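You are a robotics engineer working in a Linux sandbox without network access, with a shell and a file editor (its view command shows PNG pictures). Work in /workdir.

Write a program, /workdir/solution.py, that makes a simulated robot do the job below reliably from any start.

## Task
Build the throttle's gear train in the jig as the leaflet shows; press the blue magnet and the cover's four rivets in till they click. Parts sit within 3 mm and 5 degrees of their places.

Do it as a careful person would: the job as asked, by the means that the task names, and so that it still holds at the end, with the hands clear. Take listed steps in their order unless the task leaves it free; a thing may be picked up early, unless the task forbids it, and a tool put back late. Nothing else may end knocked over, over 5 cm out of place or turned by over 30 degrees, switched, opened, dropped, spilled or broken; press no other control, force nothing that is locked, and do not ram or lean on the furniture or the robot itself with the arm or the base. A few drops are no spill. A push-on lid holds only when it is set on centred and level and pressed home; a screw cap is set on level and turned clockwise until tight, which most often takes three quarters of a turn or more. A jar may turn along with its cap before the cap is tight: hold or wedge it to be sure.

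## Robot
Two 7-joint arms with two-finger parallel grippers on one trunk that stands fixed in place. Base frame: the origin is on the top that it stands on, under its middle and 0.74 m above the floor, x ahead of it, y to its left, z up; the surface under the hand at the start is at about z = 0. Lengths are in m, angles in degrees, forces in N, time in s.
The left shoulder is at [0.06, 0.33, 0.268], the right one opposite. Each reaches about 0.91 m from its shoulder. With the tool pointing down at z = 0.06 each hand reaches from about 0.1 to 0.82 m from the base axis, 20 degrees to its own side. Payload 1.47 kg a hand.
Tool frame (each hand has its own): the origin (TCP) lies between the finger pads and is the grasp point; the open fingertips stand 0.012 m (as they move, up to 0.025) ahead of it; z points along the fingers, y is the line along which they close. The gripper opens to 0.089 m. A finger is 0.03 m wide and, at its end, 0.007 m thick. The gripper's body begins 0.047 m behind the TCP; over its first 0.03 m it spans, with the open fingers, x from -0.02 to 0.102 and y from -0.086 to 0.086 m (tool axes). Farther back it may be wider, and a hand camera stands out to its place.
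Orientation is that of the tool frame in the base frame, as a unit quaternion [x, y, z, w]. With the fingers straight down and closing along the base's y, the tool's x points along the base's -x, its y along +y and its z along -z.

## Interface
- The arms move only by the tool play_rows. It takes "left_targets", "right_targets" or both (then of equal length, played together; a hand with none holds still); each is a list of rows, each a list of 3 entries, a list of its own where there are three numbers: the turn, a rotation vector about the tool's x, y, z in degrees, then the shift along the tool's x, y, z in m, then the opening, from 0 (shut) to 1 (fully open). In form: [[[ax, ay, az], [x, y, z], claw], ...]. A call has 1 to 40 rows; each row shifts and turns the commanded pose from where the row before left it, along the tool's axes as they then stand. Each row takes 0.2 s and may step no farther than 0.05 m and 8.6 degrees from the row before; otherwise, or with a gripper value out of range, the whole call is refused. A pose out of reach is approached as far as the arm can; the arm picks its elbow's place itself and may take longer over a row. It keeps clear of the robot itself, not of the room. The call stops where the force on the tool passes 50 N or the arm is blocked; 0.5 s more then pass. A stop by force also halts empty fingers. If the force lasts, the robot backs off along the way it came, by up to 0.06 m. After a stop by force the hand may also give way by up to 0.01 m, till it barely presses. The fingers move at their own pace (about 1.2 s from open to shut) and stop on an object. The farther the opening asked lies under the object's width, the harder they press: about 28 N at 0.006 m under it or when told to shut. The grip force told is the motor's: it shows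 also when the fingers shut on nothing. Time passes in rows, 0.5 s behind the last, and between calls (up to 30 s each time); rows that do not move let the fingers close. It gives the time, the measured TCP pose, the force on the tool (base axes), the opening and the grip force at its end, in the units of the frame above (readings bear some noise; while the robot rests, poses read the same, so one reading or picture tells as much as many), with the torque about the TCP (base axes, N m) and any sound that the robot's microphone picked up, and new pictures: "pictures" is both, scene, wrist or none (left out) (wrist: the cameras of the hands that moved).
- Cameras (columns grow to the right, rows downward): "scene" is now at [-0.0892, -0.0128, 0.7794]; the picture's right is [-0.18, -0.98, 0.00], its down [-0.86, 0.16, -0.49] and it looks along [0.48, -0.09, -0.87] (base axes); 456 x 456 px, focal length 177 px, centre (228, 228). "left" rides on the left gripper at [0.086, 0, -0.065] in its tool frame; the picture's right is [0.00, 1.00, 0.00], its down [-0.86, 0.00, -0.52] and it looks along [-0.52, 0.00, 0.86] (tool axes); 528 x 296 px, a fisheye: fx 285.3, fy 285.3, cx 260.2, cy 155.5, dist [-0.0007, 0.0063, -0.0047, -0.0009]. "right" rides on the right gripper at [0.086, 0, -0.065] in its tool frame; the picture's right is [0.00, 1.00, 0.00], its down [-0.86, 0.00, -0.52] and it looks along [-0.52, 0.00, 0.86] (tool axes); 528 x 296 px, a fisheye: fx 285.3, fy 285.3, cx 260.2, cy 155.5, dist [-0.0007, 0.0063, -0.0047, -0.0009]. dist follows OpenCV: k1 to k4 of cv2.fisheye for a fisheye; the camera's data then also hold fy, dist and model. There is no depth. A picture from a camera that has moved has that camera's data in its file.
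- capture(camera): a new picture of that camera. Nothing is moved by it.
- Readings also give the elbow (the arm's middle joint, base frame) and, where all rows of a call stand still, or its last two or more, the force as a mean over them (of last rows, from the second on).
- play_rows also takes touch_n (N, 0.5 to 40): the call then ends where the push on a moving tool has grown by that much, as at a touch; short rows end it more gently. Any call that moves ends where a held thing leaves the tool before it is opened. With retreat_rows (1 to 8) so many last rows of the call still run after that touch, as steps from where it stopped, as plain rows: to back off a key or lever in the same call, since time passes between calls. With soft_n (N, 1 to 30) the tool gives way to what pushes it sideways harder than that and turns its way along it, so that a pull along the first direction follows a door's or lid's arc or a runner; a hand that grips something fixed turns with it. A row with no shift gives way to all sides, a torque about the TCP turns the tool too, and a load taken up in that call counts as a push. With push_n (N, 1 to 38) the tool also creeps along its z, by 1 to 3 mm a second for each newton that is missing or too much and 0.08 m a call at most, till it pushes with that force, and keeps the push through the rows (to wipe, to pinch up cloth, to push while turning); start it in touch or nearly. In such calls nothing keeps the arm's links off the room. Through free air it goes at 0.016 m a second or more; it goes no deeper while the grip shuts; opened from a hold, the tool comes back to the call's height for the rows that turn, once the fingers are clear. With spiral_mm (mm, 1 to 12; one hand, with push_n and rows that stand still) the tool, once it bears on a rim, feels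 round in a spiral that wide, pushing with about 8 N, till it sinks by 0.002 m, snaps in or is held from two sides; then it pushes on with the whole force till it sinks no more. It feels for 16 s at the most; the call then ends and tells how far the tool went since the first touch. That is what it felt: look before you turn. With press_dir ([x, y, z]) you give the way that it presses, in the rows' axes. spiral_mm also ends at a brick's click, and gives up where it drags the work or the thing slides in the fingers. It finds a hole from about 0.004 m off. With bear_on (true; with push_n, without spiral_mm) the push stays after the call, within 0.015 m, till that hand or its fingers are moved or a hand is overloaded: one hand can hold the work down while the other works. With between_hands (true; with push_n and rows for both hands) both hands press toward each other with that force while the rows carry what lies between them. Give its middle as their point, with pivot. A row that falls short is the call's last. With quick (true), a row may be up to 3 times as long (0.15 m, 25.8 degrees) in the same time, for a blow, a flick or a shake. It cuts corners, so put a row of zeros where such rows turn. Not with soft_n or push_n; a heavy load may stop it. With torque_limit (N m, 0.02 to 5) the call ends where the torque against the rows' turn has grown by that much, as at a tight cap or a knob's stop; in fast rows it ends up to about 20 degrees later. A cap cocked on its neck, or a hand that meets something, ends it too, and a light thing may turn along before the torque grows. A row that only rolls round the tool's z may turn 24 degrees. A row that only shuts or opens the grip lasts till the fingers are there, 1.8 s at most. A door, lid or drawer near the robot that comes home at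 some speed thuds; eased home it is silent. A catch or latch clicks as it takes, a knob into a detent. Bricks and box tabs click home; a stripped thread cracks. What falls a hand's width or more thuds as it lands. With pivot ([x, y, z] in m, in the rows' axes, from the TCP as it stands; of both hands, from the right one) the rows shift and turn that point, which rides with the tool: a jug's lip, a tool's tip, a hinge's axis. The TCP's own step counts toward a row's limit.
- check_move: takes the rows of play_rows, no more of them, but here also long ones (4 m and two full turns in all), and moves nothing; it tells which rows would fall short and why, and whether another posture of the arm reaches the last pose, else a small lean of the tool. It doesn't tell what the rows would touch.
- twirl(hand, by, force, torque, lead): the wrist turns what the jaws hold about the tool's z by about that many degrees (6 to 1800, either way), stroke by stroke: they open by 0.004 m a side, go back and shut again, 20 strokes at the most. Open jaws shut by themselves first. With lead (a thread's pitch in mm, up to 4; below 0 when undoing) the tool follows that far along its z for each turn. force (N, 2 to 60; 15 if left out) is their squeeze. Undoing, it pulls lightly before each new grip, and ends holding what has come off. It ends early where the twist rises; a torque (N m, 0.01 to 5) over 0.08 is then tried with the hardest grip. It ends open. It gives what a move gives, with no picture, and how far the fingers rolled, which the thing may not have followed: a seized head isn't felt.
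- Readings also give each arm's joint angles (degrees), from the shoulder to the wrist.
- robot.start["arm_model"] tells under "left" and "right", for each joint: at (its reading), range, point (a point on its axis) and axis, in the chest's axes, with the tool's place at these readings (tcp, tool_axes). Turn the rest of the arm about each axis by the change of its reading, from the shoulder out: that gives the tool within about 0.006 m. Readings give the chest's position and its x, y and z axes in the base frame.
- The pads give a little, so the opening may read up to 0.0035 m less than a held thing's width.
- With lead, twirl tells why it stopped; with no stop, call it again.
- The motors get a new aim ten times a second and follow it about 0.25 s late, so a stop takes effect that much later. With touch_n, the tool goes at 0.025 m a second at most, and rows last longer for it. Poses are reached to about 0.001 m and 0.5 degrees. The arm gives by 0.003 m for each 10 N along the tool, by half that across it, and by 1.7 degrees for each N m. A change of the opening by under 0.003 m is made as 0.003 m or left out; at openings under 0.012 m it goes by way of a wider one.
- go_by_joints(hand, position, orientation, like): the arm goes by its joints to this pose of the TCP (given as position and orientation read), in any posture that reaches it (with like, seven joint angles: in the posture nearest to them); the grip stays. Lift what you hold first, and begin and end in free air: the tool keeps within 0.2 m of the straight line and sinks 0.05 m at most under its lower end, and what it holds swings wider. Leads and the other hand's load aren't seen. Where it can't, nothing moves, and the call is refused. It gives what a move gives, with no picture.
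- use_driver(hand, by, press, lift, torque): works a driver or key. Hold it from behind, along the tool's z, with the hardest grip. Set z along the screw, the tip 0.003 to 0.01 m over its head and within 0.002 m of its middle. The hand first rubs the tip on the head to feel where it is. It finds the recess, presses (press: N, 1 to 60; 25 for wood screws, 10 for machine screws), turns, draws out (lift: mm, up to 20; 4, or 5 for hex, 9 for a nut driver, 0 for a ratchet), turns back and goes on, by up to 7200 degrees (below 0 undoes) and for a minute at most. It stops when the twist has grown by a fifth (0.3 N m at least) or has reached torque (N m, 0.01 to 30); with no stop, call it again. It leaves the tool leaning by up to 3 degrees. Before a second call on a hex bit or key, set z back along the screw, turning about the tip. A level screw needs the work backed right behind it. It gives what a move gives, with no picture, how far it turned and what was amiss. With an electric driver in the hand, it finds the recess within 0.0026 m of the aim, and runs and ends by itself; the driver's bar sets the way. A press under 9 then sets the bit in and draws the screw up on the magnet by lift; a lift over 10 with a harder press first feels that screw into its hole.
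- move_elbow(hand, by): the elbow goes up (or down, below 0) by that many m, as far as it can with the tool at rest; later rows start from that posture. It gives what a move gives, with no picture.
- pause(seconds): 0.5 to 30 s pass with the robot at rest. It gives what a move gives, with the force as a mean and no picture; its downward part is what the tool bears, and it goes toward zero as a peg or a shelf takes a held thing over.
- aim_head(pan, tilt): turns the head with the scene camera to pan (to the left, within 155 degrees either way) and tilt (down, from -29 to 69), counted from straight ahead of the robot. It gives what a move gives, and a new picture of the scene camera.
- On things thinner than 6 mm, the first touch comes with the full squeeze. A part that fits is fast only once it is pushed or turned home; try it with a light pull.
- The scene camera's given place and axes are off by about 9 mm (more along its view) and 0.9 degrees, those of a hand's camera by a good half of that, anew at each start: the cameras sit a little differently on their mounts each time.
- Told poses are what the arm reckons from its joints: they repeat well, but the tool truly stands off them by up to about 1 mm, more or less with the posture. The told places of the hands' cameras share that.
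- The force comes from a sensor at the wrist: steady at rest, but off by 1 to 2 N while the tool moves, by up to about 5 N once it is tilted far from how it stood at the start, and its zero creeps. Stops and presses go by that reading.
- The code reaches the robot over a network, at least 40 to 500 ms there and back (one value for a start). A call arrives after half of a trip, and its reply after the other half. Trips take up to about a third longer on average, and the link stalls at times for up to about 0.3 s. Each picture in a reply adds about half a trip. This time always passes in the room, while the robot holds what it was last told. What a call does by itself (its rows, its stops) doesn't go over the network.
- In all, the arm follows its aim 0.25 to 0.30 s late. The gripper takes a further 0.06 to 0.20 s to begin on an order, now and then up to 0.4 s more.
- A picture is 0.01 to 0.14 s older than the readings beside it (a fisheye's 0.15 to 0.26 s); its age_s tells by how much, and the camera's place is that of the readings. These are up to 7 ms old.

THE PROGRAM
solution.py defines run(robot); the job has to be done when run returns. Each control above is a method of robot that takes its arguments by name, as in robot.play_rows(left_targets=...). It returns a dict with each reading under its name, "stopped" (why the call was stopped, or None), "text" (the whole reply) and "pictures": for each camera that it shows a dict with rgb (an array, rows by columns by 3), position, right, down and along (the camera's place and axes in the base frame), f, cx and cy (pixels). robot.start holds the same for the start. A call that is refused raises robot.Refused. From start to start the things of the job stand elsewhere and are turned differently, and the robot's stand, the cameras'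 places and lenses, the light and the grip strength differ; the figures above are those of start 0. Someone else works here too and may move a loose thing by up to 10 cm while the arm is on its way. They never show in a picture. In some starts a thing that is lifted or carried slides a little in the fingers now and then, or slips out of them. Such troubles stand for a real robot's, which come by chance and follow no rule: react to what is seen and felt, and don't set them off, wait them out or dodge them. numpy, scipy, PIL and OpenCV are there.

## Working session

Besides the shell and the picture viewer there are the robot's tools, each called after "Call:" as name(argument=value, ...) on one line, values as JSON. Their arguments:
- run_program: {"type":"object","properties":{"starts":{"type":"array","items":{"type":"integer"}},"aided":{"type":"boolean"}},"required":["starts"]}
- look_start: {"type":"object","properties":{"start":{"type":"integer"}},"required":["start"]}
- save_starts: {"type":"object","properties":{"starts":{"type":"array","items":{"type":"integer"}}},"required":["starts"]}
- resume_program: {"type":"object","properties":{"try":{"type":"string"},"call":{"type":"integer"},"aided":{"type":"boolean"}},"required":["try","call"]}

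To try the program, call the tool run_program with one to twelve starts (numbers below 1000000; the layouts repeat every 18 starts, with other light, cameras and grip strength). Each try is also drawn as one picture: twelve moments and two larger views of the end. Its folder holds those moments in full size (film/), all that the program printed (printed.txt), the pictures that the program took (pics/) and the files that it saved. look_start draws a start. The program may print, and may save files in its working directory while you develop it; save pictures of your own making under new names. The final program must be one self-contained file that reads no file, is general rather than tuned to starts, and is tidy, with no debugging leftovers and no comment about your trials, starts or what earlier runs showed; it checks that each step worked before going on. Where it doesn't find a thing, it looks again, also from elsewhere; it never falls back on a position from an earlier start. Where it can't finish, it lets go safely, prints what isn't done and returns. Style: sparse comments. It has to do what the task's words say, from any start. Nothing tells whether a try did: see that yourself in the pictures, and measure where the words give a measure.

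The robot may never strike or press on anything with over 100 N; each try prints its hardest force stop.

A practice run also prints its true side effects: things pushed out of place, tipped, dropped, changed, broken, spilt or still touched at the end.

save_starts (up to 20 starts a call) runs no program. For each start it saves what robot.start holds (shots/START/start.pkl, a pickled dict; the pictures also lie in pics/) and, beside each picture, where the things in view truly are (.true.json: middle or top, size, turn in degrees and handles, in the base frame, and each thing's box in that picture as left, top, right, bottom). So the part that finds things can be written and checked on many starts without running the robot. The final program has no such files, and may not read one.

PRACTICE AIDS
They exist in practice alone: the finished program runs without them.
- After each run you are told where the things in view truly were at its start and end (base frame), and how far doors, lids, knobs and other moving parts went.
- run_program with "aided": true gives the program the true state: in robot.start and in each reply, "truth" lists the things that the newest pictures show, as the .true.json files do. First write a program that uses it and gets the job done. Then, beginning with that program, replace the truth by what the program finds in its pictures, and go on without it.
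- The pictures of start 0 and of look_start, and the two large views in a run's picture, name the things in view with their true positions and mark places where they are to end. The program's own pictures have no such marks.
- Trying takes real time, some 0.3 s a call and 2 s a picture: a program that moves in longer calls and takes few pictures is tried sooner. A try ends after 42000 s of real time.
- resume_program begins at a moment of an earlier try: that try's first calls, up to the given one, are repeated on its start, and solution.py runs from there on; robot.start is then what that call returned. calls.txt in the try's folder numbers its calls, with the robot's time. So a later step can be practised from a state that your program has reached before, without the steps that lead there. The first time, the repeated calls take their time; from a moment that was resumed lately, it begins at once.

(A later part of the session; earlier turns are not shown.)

Call:
run_program(starts=[0,1,2,3,4,5], aided=true)

```text
start 0: the program crashed; ended at 442 s after 302 calls; force stops 0; side effects: none; picture: runs/022_start0/film.png
truly, at the start (base frame, m): drive motor middle [0.489, -0.106, 0.032], turned -82.0 degrees; idler axle middle [0.4, 0.295, 0.029], turned -90.0 degrees; coil spring middle [0.324, 0.11, 0.006], turned -151.0 degrees; throttle gear middle [0.245, 0.247, 0.008], turned 172.0 degrees; idler gear middle [0.444, 0.235, 0.014], turned 157.0 degrees; gear cover middle [0.434, -0.424, 0.035], turned 62.0 degrees; magnet rotor middle [0.273, 0.084, 0.007], turned 11.0 degrees; push rivet middle [0.182, 0.087, 0.007], turned 28.0 degrees; push rivet middle [0.456, 0.09, 0.007], turned 145.0 degrees; push rivet middle [0.336, -0.191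, 0.007], turned -77.0 degrees; push rivet middle [0.461, -0.224, 0.007], turned -100.0 degrees; gear train leaflet middle [0.657, -0.057, 0.133], turned -86.0 degrees
truly, at the end (base frame, m): drive motor middle [0.36, 0.009, 0.074], turned -44.0 degrees; idler axle middle [0.36, -0.017, 0.095], turned -151.0 degrees; throttle gear middle [0.36, -0.053, 0.098], turned 144.0 degrees; idler gear middle [0.444, 0.235, 0.014], turned 157.0 degrees; gear cover middle [0.434, -0.424, 0.035], turned 62.0 degrees; magnet rotor middle [0.36, -0.053, 0.114], turned 9.0 degrees; push rivet middle [0.182, 0.087, 0.007], turned 28.0 degrees; push rivet middle [0.456, 0.09, 0.007], turned 145.0 degrees; push rivet middle [0.336, -0.191, 0.007], turned -77.0 degrees; push rivet middle [0.461, -0.224, 0.007], turned -100.0 degrees; gear train leaflet middle [0.657, -0.057, 0.133], turned -86.0 degrees
magnet: the magnet did not click
magnet: the magnet did not click
magnet: the magnet did not click
magnet: the magnet did not click
magnet: the magnet did not click
magnet: the magnet did not click
magnet: the magnet did not click
magnet: the magnet did not click
Traceback (most recent call last):
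  File "solution.py", line 1781, in run
    fit_part(cell, name)
    ~~~~~~~~^^^^^^^^^^^^
  File "solution.py", line 1771, in fit_part
    raise Trouble(f'the {name} is not in its place')
<run_path>.Trouble: the magnet is not in its place

start 1: the program crashed; ended at 710 s after 448 calls; force stops 0; side effects: none; picture: runs/022_start1/film.png
truly, at the start (base frame, m): drive motor middle [0.23, 0.006, 0.032], turned 37.0 degrees; idler axle middle [0.35, 0.245, 0.029], turned -90.0 degrees; throttle gear middle [0.185, 0.085, 0.008], turned 38.0 degrees; idler gear middle [0.274, 0.064, 0.014], turned -43.0 degrees; gear cover middle [0.395, -0.278, 0.035], turned -31.0 degrees; magnet rotor middle [0.226, -0.123, 0.007], turned -19.0 degrees; push rivet middle [0.304, -0.422, 0.007], turned -35.0 degrees; push rivet middle [0.112, -0.095, 0.007], turned 82.0 degrees; push rivet middle [0.277, -0.506, 0.007], turned 177.0 degrees; push rivet middle [0.136, 0.015, 0.007], turned 13.0 degrees; gear train leaflet middle [0.621, -0.003, 0.133], turned -92.0 degrees
truly, at the end (base frame, m): gear cover middle [0.31, -0.077, 0.113], turned -90.0 degrees; push rivet middle [0.304, -0.422, 0.007], turned -35.0 degrees; push rivet middle [0.353, -0.041, 0.102], turned -31.0 degrees; push rivet middle [0.277, -0.506, 0.007], turned 177.0 degrees
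g: no free way for the arm
looking: no free way for the arm
looking: no free way for the arm
looking: no free way for the arm
looking: no free way for the arm
looking: no free way for the arm
looking: no free way for the arm
looking: no free way for the arm
looking: no free way for the arm
looking: no free way for the arm
looking: no free way for the arm
looking: no free way for the arm
looking: no free way for the arm
looking: no free way for the arm
looking: no free way for the arm
looking: no free way for the arm
looking: no free way for the arm
looking: no free way for the arm
looking: no free way for the arm
looking: no free way for the arm
looking: no free way for the arm
looking: no free way for the arm
looking: no free way for the arm
looking: no free way for the arm
looking: no free way for the arm
looking: no free way for the arm
looking: no free way for the arm
looking: no free way for the arm
looking: no free way for the arm
looking: no free way for the arm
looking: no free way for the arm
looking: no free way for the arm
looking: no free way for the arm
looking: no free way for the arm
looking: no free way for the arm
looking: no free way for the arm
looking: no free way for the arm
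looking: no free way for the arm
looking: no free way for the arm
looking: no free way for the arm
looking: no free way for the arm
looking: no free way for the arm
looking: no free way for the arm
looking: no free way for the arm
looking: no free way for the arm
looking: no free way for the arm
looking: no free way for the arm
looking: no free way for the arm
looking: no free way for the arm
looking: no free way for the arm
looking: no free way for the arm
looking: no free way for the arm
magnet: a part is nowhere to be seen
rivet: no free way for the arm
rivet: no place to look from
rivet: no place to look from
rivet: no place to look from
rivet: no place to look from
rivet: no place to look from
rivet: no place to look from
rivet: no place to look from
rivet: no place to look from
Traceback (most recent call last):
  File "solution.py", line 1781, in run
    fit_part(cell, name)
    ~~~~~~~~^^^^^^^^^^^^
  File "solution.py", line 1771, in fit_part
    raise Trouble(f'the {name} is not in its place')
<run_path>.Trouble: the rivet is not in its place

start 2: the program crashed; ended at 491 s after 304 calls; force stops 0; side effects: none; picture: runs/022_start2/film.png
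truly, at the start (base frame, m): drive motor middle [0.247, 0.14, 0.032], turned -120.0 degrees; idler axle middle [0.35, 0.345, 0.029], turned -90.0 degrees; coil spring middle [0.204, 0.047, 0.006], turned -161.0 degrees; throttle gear middle [0.474, 0.281, 0.008], turned 88.0 degrees; idler gear middle [0.385, 0.131, 0.014], turned -134.0 degrees; gear cover middle [0.409, -0.306, 0.035], turned 158.0 degrees; magnet rotor middle [0.465, -0.193, 0.007], turned -79.0 degrees; push rivet middle [0.199, -0.353, 0.007], turned -118.0 degrees; push rivet middle [0.119, 0.023, 0.007], turned -87.0 degrees; push rivet middle [0.211, -0.077, 0.007], turned 115.0 degrees; push rivet middle [0.291, -0.248, 0.007], turned -120.0 degrees; gear train leaflet middle [0.617, -0.017, 0.133], turned -90.0 degrees
truly, at the end (base frame, m): drive motor middle [0.31, 0.059, 0.074], turned -180.0 degrees; idler axle middle [0.31, 0.033, 0.095], turned -168.0 degrees; throttle gear middle [0.31, -0.003, 0.098], turned 0.0 degrees; idler gear middle [0.385, 0.131, 0.014], turned -134.0 degrees; gear cover middle [0.409, -0.306, 0.035], turned 158.0 degrees; magnet rotor middle [0.31, -0.003, 0.113], turned -18.0 degrees; push rivet middle [0.199, -0.353, 0.007], turned -118.0 degrees; push rivet middle [0.119, 0.023, 0.007], turned -87.0 degrees; push rivet middle [0.211, -0.077, 0.007], turned 115.0 degrees; push rivet middle [0.291, -0.248, 0.007], turned -120.0 degrees; gear train leaflet middle [0.617, -0.017, 0.133], turned -90.0 degrees
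magnet: the magnet did not click
magnet: the magnet did not click
magnet: the magnet did not click
magnet: the magnet did not click
magnet: the magnet did not click
magnet: the magnet did not click
magnet: the magnet did not click
magnet: the magnet did not click
Traceback (most recent call last):
  File "solution.py", line 1781, in run
    fit_part(cell, name)
    ~~~~~~~~^^^^^^^^^^^^
  File "solution.py", line 1771, in fit_part
    raise Trouble(f'the {name} is not in its place')
<run_path>.Trouble: the magnet is not in its place

start 3: the program crashed; ended at 231 s after 109 calls; force stops 0; side effects: none; picture: runs/022_start3/film.png
truly, at the start (base frame, m): drive motor middle [0.431, 0.276, 0.032], turned 83.0 degrees; idler axle middle [0.35, 0.395, 0.029], turned -90.0 degrees; coil spring middle [0.157, 0.23, 0.006], turned -123.0 degrees; throttle gear middle [0.403, 0.496, 0.008], turned 136.0 degrees; idler gear middle [0.296, 0.227, 0.014], turned 8.0 degrees; gear cover middle [0.349, -0.274, 0.035], turned 1.0 degrees; magnet rotor middle [0.24, -0.02, 0.007], turned 71.0 degrees; push rivet middle [0.442, 0.059, 0.007], turned 145.0 degrees; push rivet middle [0.388, -0.039, 0.007], turned -20.0 degrees; push rivet middle [0.459, 0.0, 0.007], turned 53.0 degrees; push rivet middle [0.176, -0.034, 0.007], turned -1.0 degrees; gear train leaflet middle [0.607, 0.072, 0.133], turned -89.0 degrees
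truly, at the end (base frame, m): drive motor middle [0.31, 0.109, 0.074], turned -11.0 degrees; coil spring middle [0.157, 0.23, 0.006], turned -123.0 degrees; throttle gear middle [0.403, 0.496, 0.008], turned 136.0 degrees; idler gear middle [0.296, 0.227, 0.014], turned 8.0 degrees; gear cover middle [0.349, -0.274, 0.035], turned 1.0 degrees; magnet rotor middle [0.24, -0.02, 0.007], turned 71.0 degrees; push rivet middle [0.442, 0.059, 0.007], turned 145.0 degrees; push rivet middle [0.388, -0.039, 0.007], turned -20.0 degrees; push rivet middle [0.459, 0.0, 0.007], turned 53.0 degrees; push rivet middle [0.176, -0.034, 0.007], turned -1.0 degrees; gear train leaflet middle [0.607, 0.072, 0.133], turned -89.0 degrees
spring: no place to look from
spring: no place to look from
spring: no place to look from
spring: no place to look from
spring: no place to look from
spring: no place to look from
spring: no place to look from
spring: no place to look from
Traceback (most recent call last):
  File "solution.py", line 1781, in run
    fit_part(cell, name)
    ~~~~~~~~^^^^^^^^^^^^
  File "solution.py", line 1771, in fit_part
    raise Trouble(f'the {name} is not in its place')
<run_path>.Trouble: the spring is not in its place

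start 4: the program crashed; ended at 466 s after 341 calls; force stops 0; side effects: none; picture: runs/022_start4/film.png
truly, at the start (base frame, m): drive motor middle [0.474, 0.026, 0.032], turned 110.0 degrees; idler axle middle [0.4, 0.395, 0.029], turned -90.0 degrees; coil spring middle [0.203, 0.089, 0.006], turned 91.0 degrees; throttle gear middle [0.455, 0.236, 0.008], turned -42.0 degrees; idler gear middle [0.49, 0.232, 0.014], turned 4.0 degrees; gear cover middle [0.154, -0.121, 0.035], turned 157.0 degrees; magnet rotor middle [0.494, -0.106, 0.007], turned 55.0 degrees; push rivet middle [0.359, 0.229, 0.007], turned -78.0 degrees; push rivet middle [0.338, -0.06, 0.007], turned 20.0 degrees; push rivet middle [0.318, -0.025, 0.013], turned -95.0 degrees; push rivet middle [0.178, -0.269, 0.007], turned -31.0 degrees; gear train leaflet middle [0.663, 0.084, 0.133], turned -94.0 degrees
truly, at the end (base frame, m): drive motor middle [0.36, 0.109, 0.074], turned 149.0 degrees; idler axle middle [0.36, 0.083, 0.095], turned -104.0 degrees; throttle gear middle [0.36, 0.047, 0.098], turned -69.0 degrees; idler gear middle [0.21, 0.03, 0.014], turned -31.0 degrees; gear cover middle [0.154, -0.121, 0.035], turned 157.0 degrees; magnet rotor middle [0.36, 0.047, 0.113], turned 48.0 degrees; push rivet middle [0.359, 0.229, 0.007], turned -78.0 degrees; push rivet middle [0.338, -0.06, 0.007], turned 20.0 degrees; push rivet middle [0.318, -0.025, 0.013], turned -95.0 degrees; push rivet middle [0.178, -0.269, 0.007], turned -31.0 degrees; gear train leaflet middle [0.663, 0.084, 0.133], turned -94.0 degrees
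spring: the spring is not between the fingers
magnet: the magnet did not click
magnet: the magnet did not click
magnet: the magnet did not click
magnet: the magnet did not click
magnet: the magnet did not click
magnet: the magnet did not click
magnet: the magnet did not click
magnet: the magnet did not click
Traceback (most recent call last):
  File "solution.py", line 1781, in run
    fit_part(cell, name)
    ~~~~~~~~^^^^^^^^^^^^
  File "solution.py", line 1771, in fit_part
    raise Trouble(f'the {name} is not in its place')
<run_path>.Trouble: the magnet is not in its place

start 5: the program crashed; ended at 153 s after 100 calls; force stops 0; side effects: none; picture: runs/022_start5/film.png
truly, at the start (base frame, m): drive motor middle [0.474, 0.349, 0.032], turned 99.0 degrees; idler axle middle [0.4, 0.295, 0.029], turned -90.0 degrees; coil spring middle [0.173, 0.272, 0.006], turned -110.0 degrees; throttle gear middle [0.163, 0.052, 0.008], turned -32.0 degrees; idler gear middle [0.24, 0.138, 0.014], turned 104.0 degrees; gear cover middle [0.407, -0.385, 0.035], turned 166.0 degrees; magnet rotor middle [0.415, -0.257, 0.007], turned -52.0 degrees; push rivet middle [0.473, -0.123, 0.007], turned 64.0 degrees; push rivet middle [0.223, -0.021, 0.007], turned 77.0 degrees; push rivet middle [0.39, -0.167, 0.007], turned 113.0 degrees; push rivet middle [0.464, -0.204, 0.007], turned -33.0 degrees; gear train leaflet middle [0.605, 0.067, 0.133], turned -88.0 degrees
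truly, at the end (base frame, m): drive motor middle [0.36, 0.009, 0.074], turned 6.0 degrees; idler axle middle [0.36, -0.017, 0.095], turned -89.0 degrees; coil spring middle [0.173, 0.272, 0.006], turned -110.0 degrees; throttle gear middle [0.163, 0.052, 0.008], turned -32.0 degrees; idler gear middle [0.24, 0.138, 0.014], turned 104.0 degrees; gear cover middle [0.407, -0.385, 0.035], turned 166.0 degrees; magnet rotor middle [0.415, -0.257, 0.007], turned -52.0 degrees; push rivet middle [0.473, -0.123, 0.007], turned 64.0 degrees; push rivet middle [0.223, -0.021, 0.007], turned 77.0 degrees; push rivet middle [0.39, -0.167, 0.007], turned 113.0 degrees; push rivet middle [0.464, -0.204, 0.007], turned -33.0 degrees; gear train leaflet middle [0.605, 0.067, 0.133], turned -88.0 degrees
spring: no place to look from
spring: no place to look from
spring: no place to look from
spring: no place to look from
spring: no place to look from
spring: no place to look from
spring: no place to look from
spring: no place to look from
Traceback (most recent call last):
  File "solution.py", line 1781, in run
    fit_part(cell, name)
    ~~~~~~~~^^^^^^^^^^^^
  File "solution.py", line 1771, in fit_part
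    raise Trouble(f'the {name} is not in its place')
<run_path>.Trouble: the spring is not in its place
```

```bash
cd /workdir; for s in 0 2 4; do echo == $s; f=runs/022_start$s/log.txt; n=$(grep -n "STATE.*magnet" $f | head -1 | cut -d: -f1); tail -n +$n $f | grep -v " look<\| swing_to<\|line<settle" | cut -c1-330 | head -34 | grep -v "line<press<fit_part<run 1 "; done
```

```text
== 0
# STATE 136 magnet
# inspect magnet 0.94 err [ 0.1  0.1 -0.5] tilt 0/0 yaw 3/11.0
# plan right (20, 0) 1.2 [ 0.   0.  28.7] 32
143 t256.1 c25 r218 r grip<take<fetch<fit_part 1  p [279.9, 71.9, 86.1] F [0.0, -0.2, -0.2] w 32.0 g 0.1  
# hover magnet 0.99 1.0 [-0.04 -0.03  0.  ] err [ 0.   0.1 -0.5] tilt 0/0 yaw 4/11.0
147 t261.6 c26 r221 r line<take<fetch<fit_part 9 {'touch_n': 6} p [272.6, 84.0, 28.6] F [0.0, -0.2, -0.1] w 32.0 g 0.0  
148 t263.7 c26 r223 r grip<take<fetch<fit_part 1  p [272.7, 84.0, 28.6] F [0.1, -0.1, 0.0] w 20.0 g 27.7  
# held v_149_take magnet 0.96 0.67 [ 0.5  0.  -0. ] 0.1 TRUE [-0.   0.  -0.5] tilt 0/0
150 t266.1 c26 r225 r line<take<fetch<fit_part 5  p [273.0, 84.3, 73.8] F [0.1, -0.2, -0.3] w 20.0 g 27.4  
# held v_151_take magnet 0.98 0.69 [-0.3  0.1  0.1] 0.2 TRUE [-0.3  0.2 -0.3] tilt 0/0
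# jig 48 [-0.54 -0.05  0.18 -0.  ] 0.31
# held v_155_insert magnet 0.98 0.67 [-0.8  0.6  0.2] 0.2 TRUE [ 0.6 -0.1  0.3] tilt 0/0
158 t276.3 c26 r235 r line<insert<fit_part<run 12 {'touch_n': 4} p [359.1, -52.9, 136.3] F [1.0, 0.2, 1.0] w 20.0 g 27.3  stopped in row 11 (right hand): the force on the tool changed by as much as was asked; the commanded pose now lies on the row's line, as far along as the tool got
# down magnet [0.2 0.2 0.5]
# in TRUE [ 0.6 -0.   0.2] tilt 0/0
160 t277.9 c26 r237 r grip<let_go<insert<fit_part 1  p [358.6, -53.3, 135.8] F [0.0, -0.2, -0.1] w 24.8 g 0.1  heard: snap
161 t279.7 c26 r237 r line<let_go<insert<fit_part 5  p [358.2, -53.6, 180.9] F [0.2, -0.3, -0.2] w 24.8 g 0.0  
# seated [([0.3, 0.0, 114.0], 0, 8.0)]
163 t281.6 c26 r239 r grip<press<fit_part<run 1  p [358.2, -53.5, 180.7] F [0.1, -0.3, -0.1] w 0.0 g 21.9  
166 t286.6 c26 r242 r line<press<fit_part<run 13 {'touch_n': 4} p [359.3, -52.9, 145.4] F [-0.1, -0.1, 0.7] w 0.0 g 21.8  stopped in row 11 (right hand): the force on the tool changed by as much as was asked; the commanded pose now lies on the row's line, as far along as the tool got
# press touch [0.2 0.2 1.8]
# press end [-0.3 -0.1  1.1] [-2.8 -3.  44.2] 0
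178 t299.5 c26 r251 r line<press<fit_part<run 7  p [359.6, -53.3, 185.2] F [-0.1, -0.1, 0.2] w 0.0 g 22.2  
== 2
# STATE 139 magnet
# inspect magnet 0.96 err [-1.1  0.4 -0.5] tilt 0/0 yaw -1/-79.0
# plan right (20, 0) 1.0 [ 0.   0.  28.7] 32
144 t269.3 c24 r216 r grip<take<fetch<fit_part 1  p [195.3, -563.0, 347.4] F [-0.3, -0.5, -0.2] w 31.9 g 0.0  
# hover magnet 0.96 1.0 [ 0.8  -0.93  0.  ] err [-0.2 -0.5 -0.5] tilt 0/0 yaw -1/-79.0
154 t289.4 c24 r227 r line<take<fetch<fit_part 9 {'touch_n': 6} p [464.8, -193.2, 28.8] F [-0.2, -0.5, 0.1] w 31.9 g 0.0  
155 t291.5 c24 r228 r grip<take<fetch<fit_part 1  p [464.9, -193.2, 28.9] F [-0.1, -0.5, 0.2] w 19.2 g 28.1  
# held v_156_take magnet 0.94 0.62 [ 0.4 -0.  -0.2] 0.2 TRUE [ 0.   0.7 -0.5] tilt 0/0
157 t294.0 c24 r231 r line<take<fetch<fit_part 5  p [464.6, -193.6, 74.1] F [-0.3, 0.0, 0.0] w 19.2 g 28.0  
# held v_158_take magnet 0.99 0.62 [0.3 0.2 0.1] 0.0 TRUE [ 0.5  0.5 -0.3] tilt 0/0
# jig 96 [-0.49  0.35  0.09  0.01] 0.4
# held v_161_insert magnet 0.87 0.61 [ 0.2 -0.3  0.6] 0.2 TRUE [ 0.6  0.3 -0.3] tilt 0/0
163 t301.7 c24 r239 r line<insert<fit_part<run 12 {'touch_n': 4} p [309.3, -1.7, 143.0] F [0.0, -0.5, 0.3] w 19.2 g 27.7  stopped in row 6 (right hand): the force on the tool changed by as much as was asked; the commanded pose now lies on the row's line, as far along as the tool got
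# down magnet [0.3 0.4 7. ]
164 t305.4 c24 r242 r insert<fit_part<run<<module> 3 {'push_n': 8, 'spiral_mm': 5, 'press_dir': [-0.0, 0.0, 1.0]} p [309.7, -3.1, 135.2] F [0.6, 0.1, 0.6] w 19.2 g 28.2  the right tool went since the first touch: [0.0004, -0.0012, -0.0075] | heard: snap | stopped in row 3 (right hand): it sank and bears again, or is held from tw
# spiral magnet [ 0.9 -1.  -0.8]
# in TRUE [ 0.4  0.2 -0.2] tilt 0/0
166 t307.4 c24 r244 r grip<let_go<insert<fit_part 1  p [309.6, -3.1, 135.1] F [-0.1, 0.1, -0.1] w 24.4 g 0.2  
167 t309.3 c24 r245 r line<let_go<insert<fit_part 5  p [309.5, -2.8, 180.7] F [-0.4, -0.1, -0.4] w 24.4 g 0.0  
# seated [([0.5, -0.2, 113.0], 0, -18.0)]
169 t311.8 c24 r247 r grip<press<fit_part<run 1  p [309.5, -3.2, 180.4] F [-0.4, -0.2, -0.5] w 0.0 g 22.5  
172 t317.5 c24 r249 r line<press<fit_part<run 13 {'touch_n': 4} p [309.0, -2.1, 144.0] F [-0.2, -0.2, 0.5] w 0.0 g 22.1  stopped in row 13 (right hand): the force on the tool changed by as much as was asked; the commanded pose now lies on the row's line, as far along as the tool got
# press touch [0.  0.3 0.5]
== 4
# STATE 177 magnet
# inspect magnet 0.95 err [ 0.4  0.3 -0.5] tilt 0/0 yaw 5/55.0
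# plan left (20, 0) 0.5 [ 0.   0.  28.7] 32
182 t278.1 c30 r244 l grip<take<fetch<fit_part 1  p [480.5, -106.8, 86.1] F [0.0, 0.9, 0.4] w 31.8 g 0.0  
# hover magnet 0.97 1.0 [-0.09 -0.39  0.  ] err [ 0.3 -0.1 -0.5] tilt 0/0 yaw 5/55.0
186 t283.3 c30 r247 l line<take<fetch<fit_part 9 {'touch_n': 6} p [494.7, -105.9, 28.6] F [0.1, 0.4, 0.2] w 31.8 g 0.0  
187 t285.4 c30 r249 l grip<take<fetch<fit_part 1  p [494.8, -106.0, 28.8] F [0.2, 0.3, 0.3] w 19.6 g 27.8  
# held v_188_take magnet 0.97 0.63 [ 0.1  0.1 -0.2] 0.1 TRUE [ 0.3  0.3 -0.5] tilt 0/0
189 t287.5 c30 r251 l line<take<fetch<fit_part 5  p [493.9, -106.0, 73.7] F [-0.1, 0.1, 0.1] w 19.6 g 28.2  
# held v_190_take magnet 0.96 0.7 [-0.1 -0.1 -0. ] 0.2 TRUE [ 0.7 -0.6  0.4] tilt 0/0
# jig 48 [-0.08 -0.02  0.1  -0.02] 0.19
# held v_192_insert magnet 0.98 0.7 [-0.1  0.   0.1] 0.3 TRUE [ 1.  -0.5  0.1] tilt 0/0
197 t297.1 c30 r261 l line<insert<fit_part<run 12 {'touch_n': 4} p [360.9, 47.3, 141.6] F [-0.2, 0.3, -0.2] w 19.6 g 27.5  stopped in row 7 (left hand): the force on the tool changed by as much as was asked; the commanded pose now lies on the row's line, as far along as the tool got
# down magnet [ 0.  -0.   5.7]
198 t302.9 c30 r267 l insert<fit_part<run<<module> 3 {'push_n': 8, 'spiral_mm': 5, 'press_dir': [0.0, 0.0, 1.0]} p [361.0, 47.6, 135.4] F [0.2, 0.2, 0.2] w 19.6 g 27.8  the left tool went since the first touch: [-0.0002, 0.0004, -0.0009] | heard: snap | stopped in row 3 (left hand): it sank and bears again, or is held from two s
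# spiral magnet [ 0.2  0.1 -0.5]
# in TRUE [ 0.7 -0.2  0.1] tilt 0/0
200 t304.9 c30 r269 l grip<let_go<insert<fit_part 1  p [361.0, 47.6, 135.4] F [0.3, 0.5, -0.1] w 24.5 g 0.0  
201 t306.8 c30 r270 l line<let_go<insert<fit_part 5  p [360.3, 47.7, 180.1] F [0.1, 0.5, -0.2] w 24.5 g 0.1  
# seated [([0.4, -0.3, 113.0], 0, 49.0)]
203 t308.8 c31 r271 l grip<press<fit_part<run 1  p [360.4, 47.7, 180.1] F [0.1, 0.3, -0.4] w 0.0 g 23.0  
206 t314.2 c31 r274 l line<press<fit_part<run 13 {'touch_n': 4} p [360.7, 46.9, 143.8] F [-0.2, 0.3, 0.4] w 0.0 g 22.5  stopped in row 13 (left hand): the force on the tool changed by as much as was asked; the commanded pose now lies on the row's line, as far along as the tool got
# press touch [ 0.3 -0.3  0.3]
```

```bash
cd /workdir && for s in 3 5; do echo == $s; tail -n 60 runs/022_start$s/log.txt | grep -v "STATE\|no place\|no free way" | cut -c1-230 | tail -14; grep -c "no free" runs/022_start$s/log.txt; done; echo == 1; grep -n "^#" runs/022_start1/log.txt | grep -v "no free way\|held\|hover" | cut -c1-200
```

```text
== 3
96 t217.1 c22 r166 l swing_to<follow<travel<look_at   p [191.2, 249.2, 75.9] F [0.3, 0.1, 0.1] w 12.9 g 0.0 J[  43  -37  -44  172   -6   61 -135] 
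97 t217.1 c22 r167 l look<look<look_at<inspect   p [191.2, 249.2, 75.9] F [0.3, 0.1, 0.1] w 12.9 g None  taken
98 t219.2 c22 r168 l swing_to<follow<travel<look_at   p [191.2, 249.2, 75.9] F [0.3, 0.2, -0.2] w 12.9 g 0.0 J[  43  -37  -44  172   -6   61 -135] 
99 t219.2 c22 r168 l look<look<look_at<inspect   p [191.2, 249.2, 75.9] F [0.3, 0.2, -0.2] w 12.9 g None  taken
100 t221.4 c22 r169 l swing_to<follow<travel<look_at   p [191.2, 249.2, 75.9] F [0.0, 0.2, 0.0] w 12.9 g 0.1 J[  43  -37  -44  172   -6   61 -135] 
101 t221.4 c22 r170 l look<look<look_at<inspect   p [191.2, 249.2, 75.9] F [0.0, 0.2, 0.0] w 12.9 g None  taken
102 t223.6 c22 r171 l swing_to<follow<travel<look_at   p [191.2, 249.2, 75.9] F [0.1, 0.1, 0.1] w 12.9 g 0.0 J[  43  -37  -44  172   -6   61 -135] 
103 t223.6 c22 r173 l look<look<look_at<inspect   p [191.2, 249.2, 75.9] F [0.1, 0.1, 0.1] w 12.9 g None  taken
104 t225.8 c22 r174 l swing_to<follow<travel<look_at   p [191.2, 249.2, 75.9] F [0.1, 0.1, -0.1] w 12.9 g 0.0 J[  43  -37  -44  172   -6   61 -135] 
105 t225.8 c22 r174 l look<look<look_at<inspect   p [191.2, 249.2, 75.9] F [0.1, 0.1, -0.1] w 12.9 g None  taken
106 t228.1 c22 r175 l swing_to<follow<travel<look_at   p [191.2, 249.2, 75.9] F [0.0, 0.3, 0.3] w 12.9 g 0.1 J[  43  -37  -44  172   -6   61 -135] 
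107 t228.1 c22 r176 l look<look<look_at<inspect   p [191.2, 249.2, 75.9] F [0.0, 0.3, 0.3] w 12.9 g None  taken
108 t230.3 c23 r177 l swing_to<follow<travel<look_at   p [191.2, 249.2, 75.9] F [0.3, 0.1, 0.2] w 12.9 g 0.0 J[  43  -37  -44  172   -6   61 -135] 
109 t230.3 c23 r178 l look<look<look_at<inspect   p [191.2, 249.2, 75.9] F [0.3, 0.1, 0.2] w 12.9 g None  taken
0
== 5
87 t146.5 c18 r151 l swing_to<follow<travel<look_at   p [205.9, 290.1, 76.0] F [0.3, 0.8, 0.1] w 12.9 g 0.1 J[  34  -32  -43  168   -7   64 -145] 
88 t146.5 c18 r152 l look<look<look_at<inspect   p [205.9, 290.1, 76.0] F [0.3, 0.8, 0.1] w 12.9 g None  taken
89 t147.6 c18 r153 l swing_to<follow<travel<look_at   p [205.9, 290.1, 76.0] F [0.4, 0.7, 0.0] w 12.9 g 0.0 J[  34  -32  -43  168   -7   64 -145] 
90 t147.6 c18 r153 l look<look<look_at<inspect   p [205.9, 290.1, 76.0] F [0.4, 0.7, 0.0] w 12.9 g None  taken
91 t148.7 c19 r154 l swing_to<follow<travel<look_at   p [205.9, 290.1, 76.0] F [0.3, 0.7, -0.1] w 12.9 g 0.1 J[  34  -32  -43  168   -7   64 -145] 
92 t148.7 c19 r155 l look<look<look_at<inspect   p [205.9, 290.1, 76.0] F [0.3, 0.7, -0.1] w 12.9 g None  taken
93 t149.8 c19 r155 l swing_to<follow<travel<look_at   p [205.9, 290.1, 76.0] F [0.5, 0.5, -0.1] w 12.9 g 0.1 J[  34  -32  -43  168   -7   64 -145] 
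94 t149.8 c19 r156 l look<look<look_at<inspect   p [205.9, 290.1, 76.0] F [0.5, 0.5, -0.1] w 12.9 g None  taken
95 t150.8 c19 r157 l swing_to<follow<travel<look_at   p [205.9, 290.1, 76.0] F [0.2, 1.0, -0.2] w 12.9 g 0.1 J[  34  -32  -43  168   -7   64 -145] 
96 t150.8 c19 r158 l look<look<look_at<inspect   p [205.9, 290.1, 76.0] F [0.2, 1.0, -0.2] w 12.9 g None  taken
97 t151.9 c19 r158 l swing_to<follow<travel<look_at   p [205.9, 290.1, 76.0] F [0.5, 0.3, -0.1] w 12.9 g 0.0 J[  34  -32  -43  168   -7   64 -145] 
98 t151.9 c19 r159 l look<look<look_at<inspect   p [205.9, 290.1, 76.0] F [0.5, 0.3, -0.1] w 12.9 g None  taken
99 t153.0 c19 r159 l swing_to<follow<travel<look_at   p [205.9, 290.1, 76.0] F [0.8, 0.6, 0.0] w 12.9 g 0.1 J[  34  -32  -43  168   -7   64 -145] 
100 t153.0 c19 r160 l look<look<look_at<inspect   p [205.9, 290.1, 76.0] F [0.8, 0.6, 0.0] w 12.9 g None  taken
0
== 1
66:# STATE 62 motor
74:# inspect motor 0.65 err [-0.2 -0.2 -0. ] tilt 0/0 yaw -5/37.0
75:# plan right (29, 0) 2.3 [ 0.   0.  65.4] 41
91:# jig 103 [-0.04 -0.08  0.26 -0.1 ] 0.34
95:# down motor [ 0.2  0.2 -0.2]
97:# in TRUE [-0.9 -0.1  0.1] tilt 0/0
101:# seated [([-0.3, 61.4, 74.0], 0, 86.0)]
102:# STATE 87 axle
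105:# inspect axle 0.98 err [-0.9  0.7 -0. ] tilt 0/0 yaw 1/-90.0
106:# plan left (6, 0) 0.9 [ 0.   0.  57.4] 18
124:# jig 90 [ 0.18 -0.79  0.23  0.09] 0.26
128:# down axle [-0.  -0.1 13.8]
130:# spiral axle [-2.1  1.1 -0.6]
132:# in TRUE [ 0.6 -0.4 -0.4] tilt 2/1
136:# seated [([-0.4, 35.4, 95.0], 0, -111.0)]
137:# STATE 111 spring
143:# inspect spring 0.95 err [-0.  -1.4  0. ] tilt 0/0 yaw 1/-87.0
148:# inspect idler 0.92 err [ 0.8 -1.3 -0.5] tilt 0/0 yaw -1/-43.0
149:# relay idler 0 left (14, 0) 0.7 (array([0.45, 0.03, 0.  ]), np.float64(1.3))
169:# STATE 135 spring
175:# inspect spring 0.91 err [-0. -1.  0.] tilt 0/0 yaw 5/-87.0
176:# plan right (31, 0) 3.5 [ 0.   0.  27.3] 43
197:# jig 96 [-0.5  -0.43  0.15 -0.04] 0.27
201:# down spring [ 0.2  0.2 -0.2]
203:# in TRUE [ 0.6 -0.3 -0.1] tilt 0/0
207:# seated [([-0.6, 0.4, 84.0], 0, -17.0)]
208:# STATE 163 gear
215:# inspect gear 0.98 err [0.3 0.1 0. ] tilt 0/0 yaw 4/38.0
216:# plan right (19, 0) 1.0 [ 0.   0.  33.7] 31
233:# jig 67 [ 0.1  -0.18  0.63  0.07] 0.44
237:# down gear [-0.1 -0.1 -0.4]
239:# in TRUE [-0.5  0.5  0.2] tilt 0/0
243:# seated [([-0.6, -0.6, 98.0], 0, -10.0)]
244:# STATE 188 magnet
254:# inspect magnet 0.93 err [ 0.4 -1.3 -0.5] tilt 0/0 yaw 5/-19.0
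255:# plan left (20, 0) 2.1 [ 0.   0.  28.7] 32
263:# magnet: the magnet is not between the fingers
266:# STATE 205 magnet
372:# magnet: a part is nowhere to be seen
374:# STATE 206 magnet
386:# inspect magnet 0.9 err [ 0.4  0.4 -0.5] tilt 0/0 yaw -1/-22.0
387:# plan right (20, 0) 1.1 [ 0.   0.  28.7] 32
403:# jig 96 [-0.37 -0.17 -0.12 -0.05] 0.29
407:# down magnet [0.4 0.6 0.6]
409:# in TRUE [-1.2 -0.4 -0. ] tilt 0/0
413:# seated [([-0.6, -0.6, 114.0], 0, 9.0)]
418:# press touch [-0.1  0.5  1.5]
421:# press end [0.1 0.6 0.3] [-3.6 -2.3  9.1] 1
424:# pressed [([-0.6, -0.6, 113.0], 0, 9.0)]
425:# STATE 243 idler
431:# inspect idler 0.97 err [ 0.6 -0.3 -0.5] tilt 0/0 yaw 3/-11.0
432:# plan right (14, 0) 0.7 [ 0.   0.  44.4] 26
447:# jig 86 [ 0.33 -0.21  0.38  0.04] 0.26
451:# down idler [-0.4  0.2 -0.1]
453:# in TRUE [ 0.8 -0.4 -0.2] tilt 0/0
457:# seated [([0.6, 35.4, 100.0], 0, -58.0)]
458:# STATE 265 cover
463:# inspect cover 0.97 err [ 1.1  0.1 -0.5] tilt 0/0 yaw 60/-31.0
464:# plan right (19, 0) 0.9 [ 0.  26.  79.2] 31
481:# jig 76 [-0.27  0.16  0.07  0.11] 0.2
486:# down cover [ 0.  -0.8  0.2]
488:# in TRUE [ 0.7 -0.3 -0.3] tilt 0/0
492:# seated [([-0.5, 25.4, 113.0], 0, -90.0)]
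493:# STATE 289 rivet
499:# inspect rivet 0.94 err [ 0.4  0.1 -0. ] tilt 90/90 yaw -168/13.0
500:# relay rivet 90 left (14, 7) 7.7 (array([0.23, 0.09, 0.01]), np.float64(5.9))
525:# STATE 314 rivet
530:# inspect rivet 0.94 err [ 0.4 -0.3 -0. ] tilt 90/90 yaw 1/96.0
531:# plan right (14, 2) 5.8 [-19.5   0.   33.7] 26
555:# down rivet [-0.3 -0.1  2.8]
557:# spiral rivet [-1.3 -1.1 -5.4]
559:# in TRUE [1.  0.1 0.7] tilt 0/1
563:# seated [([-8.0, -319.5, 7.0], 90, -35.0), ([-198.5, 8.3, 7.0], 90, 82.0), ([-35.4, -403.4, 7.0], 90, 177.0), ([51.4, -0.8, 104.0], 0, 29.0)]
568:# press touch [0.4 0.4 1.4]
572:# press end [ 0.5  0.3 -0.1] [-3.  -1.2 12. ] 1
575:# pressed [([-198.5, 8.3, 7.0], 90, 82.0), ([51.4, -0.8, 102.0], 0, 29.0)]
576:# STATE 351 rivet
583:# inspect rivet 0.94 err [ 0.8  0.2 -0. ] tilt 90/90 yaw -99/82.0
584:# relay rivet 90 left (14, 6) 7.5 (array([0.23, 0.09, 0.01]), np.float64(5.8))
590:# STATE 361 rivet
598:# inspect rivet 0.96 err [ 1.2 -0.8 -0. ] tilt 90/90 yaw -98/82.0
599:# relay rivet 90 right (14, 7) 7.2 (array([0.46, 0.02, 0.01]), np.float64(5.7))
624:# STATE 388 rivet
629:# inspect rivet 0.93 err [ 0.6  0.8 -0. ] tilt 90/90 yaw 149/-120.0
630:# plan left (14, 3) 5.8 [-22.7   0.   29.7] 26
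658:# down rivet [-0.1  0.1  1.2]
660:# in TRUE [ 0.1 -0.2  0.9] tilt 0/0
664:# seated [([42.7, 61.2, 104.0], 0, -31.0), ([51.4, -0.8, 102.0], 0, 29.0)]
669:# press touch [0.1 0.3 1.6]
676:# press end [-0.1  0.5  0.2] [-2.4  2.3 20.6] 1
679:# pressed [([42.7, 61.2, 102.0], 0, -31.0), ([51.4, -0.8, 102.0], 0, 29.0)]
680:# STATE 429 rivet
684:# rivet: no place to look from
685:# STATE 432 rivet
688:# rivet: no place to look from
689:# STATE 434 rivet
692:# rivet: no place to look from
693:# STATE 436 rivet
696:# rivet: no place to look from
697:# STATE 438 rivet
700:# rivet: no place to look from
701:# STATE 440 rivet
704:# rivet: no place to look from
705:# STATE 442 rivet
708:# rivet: no place to look from
709:# STATE 444 rivet
712:# rivet: no place to look from
```

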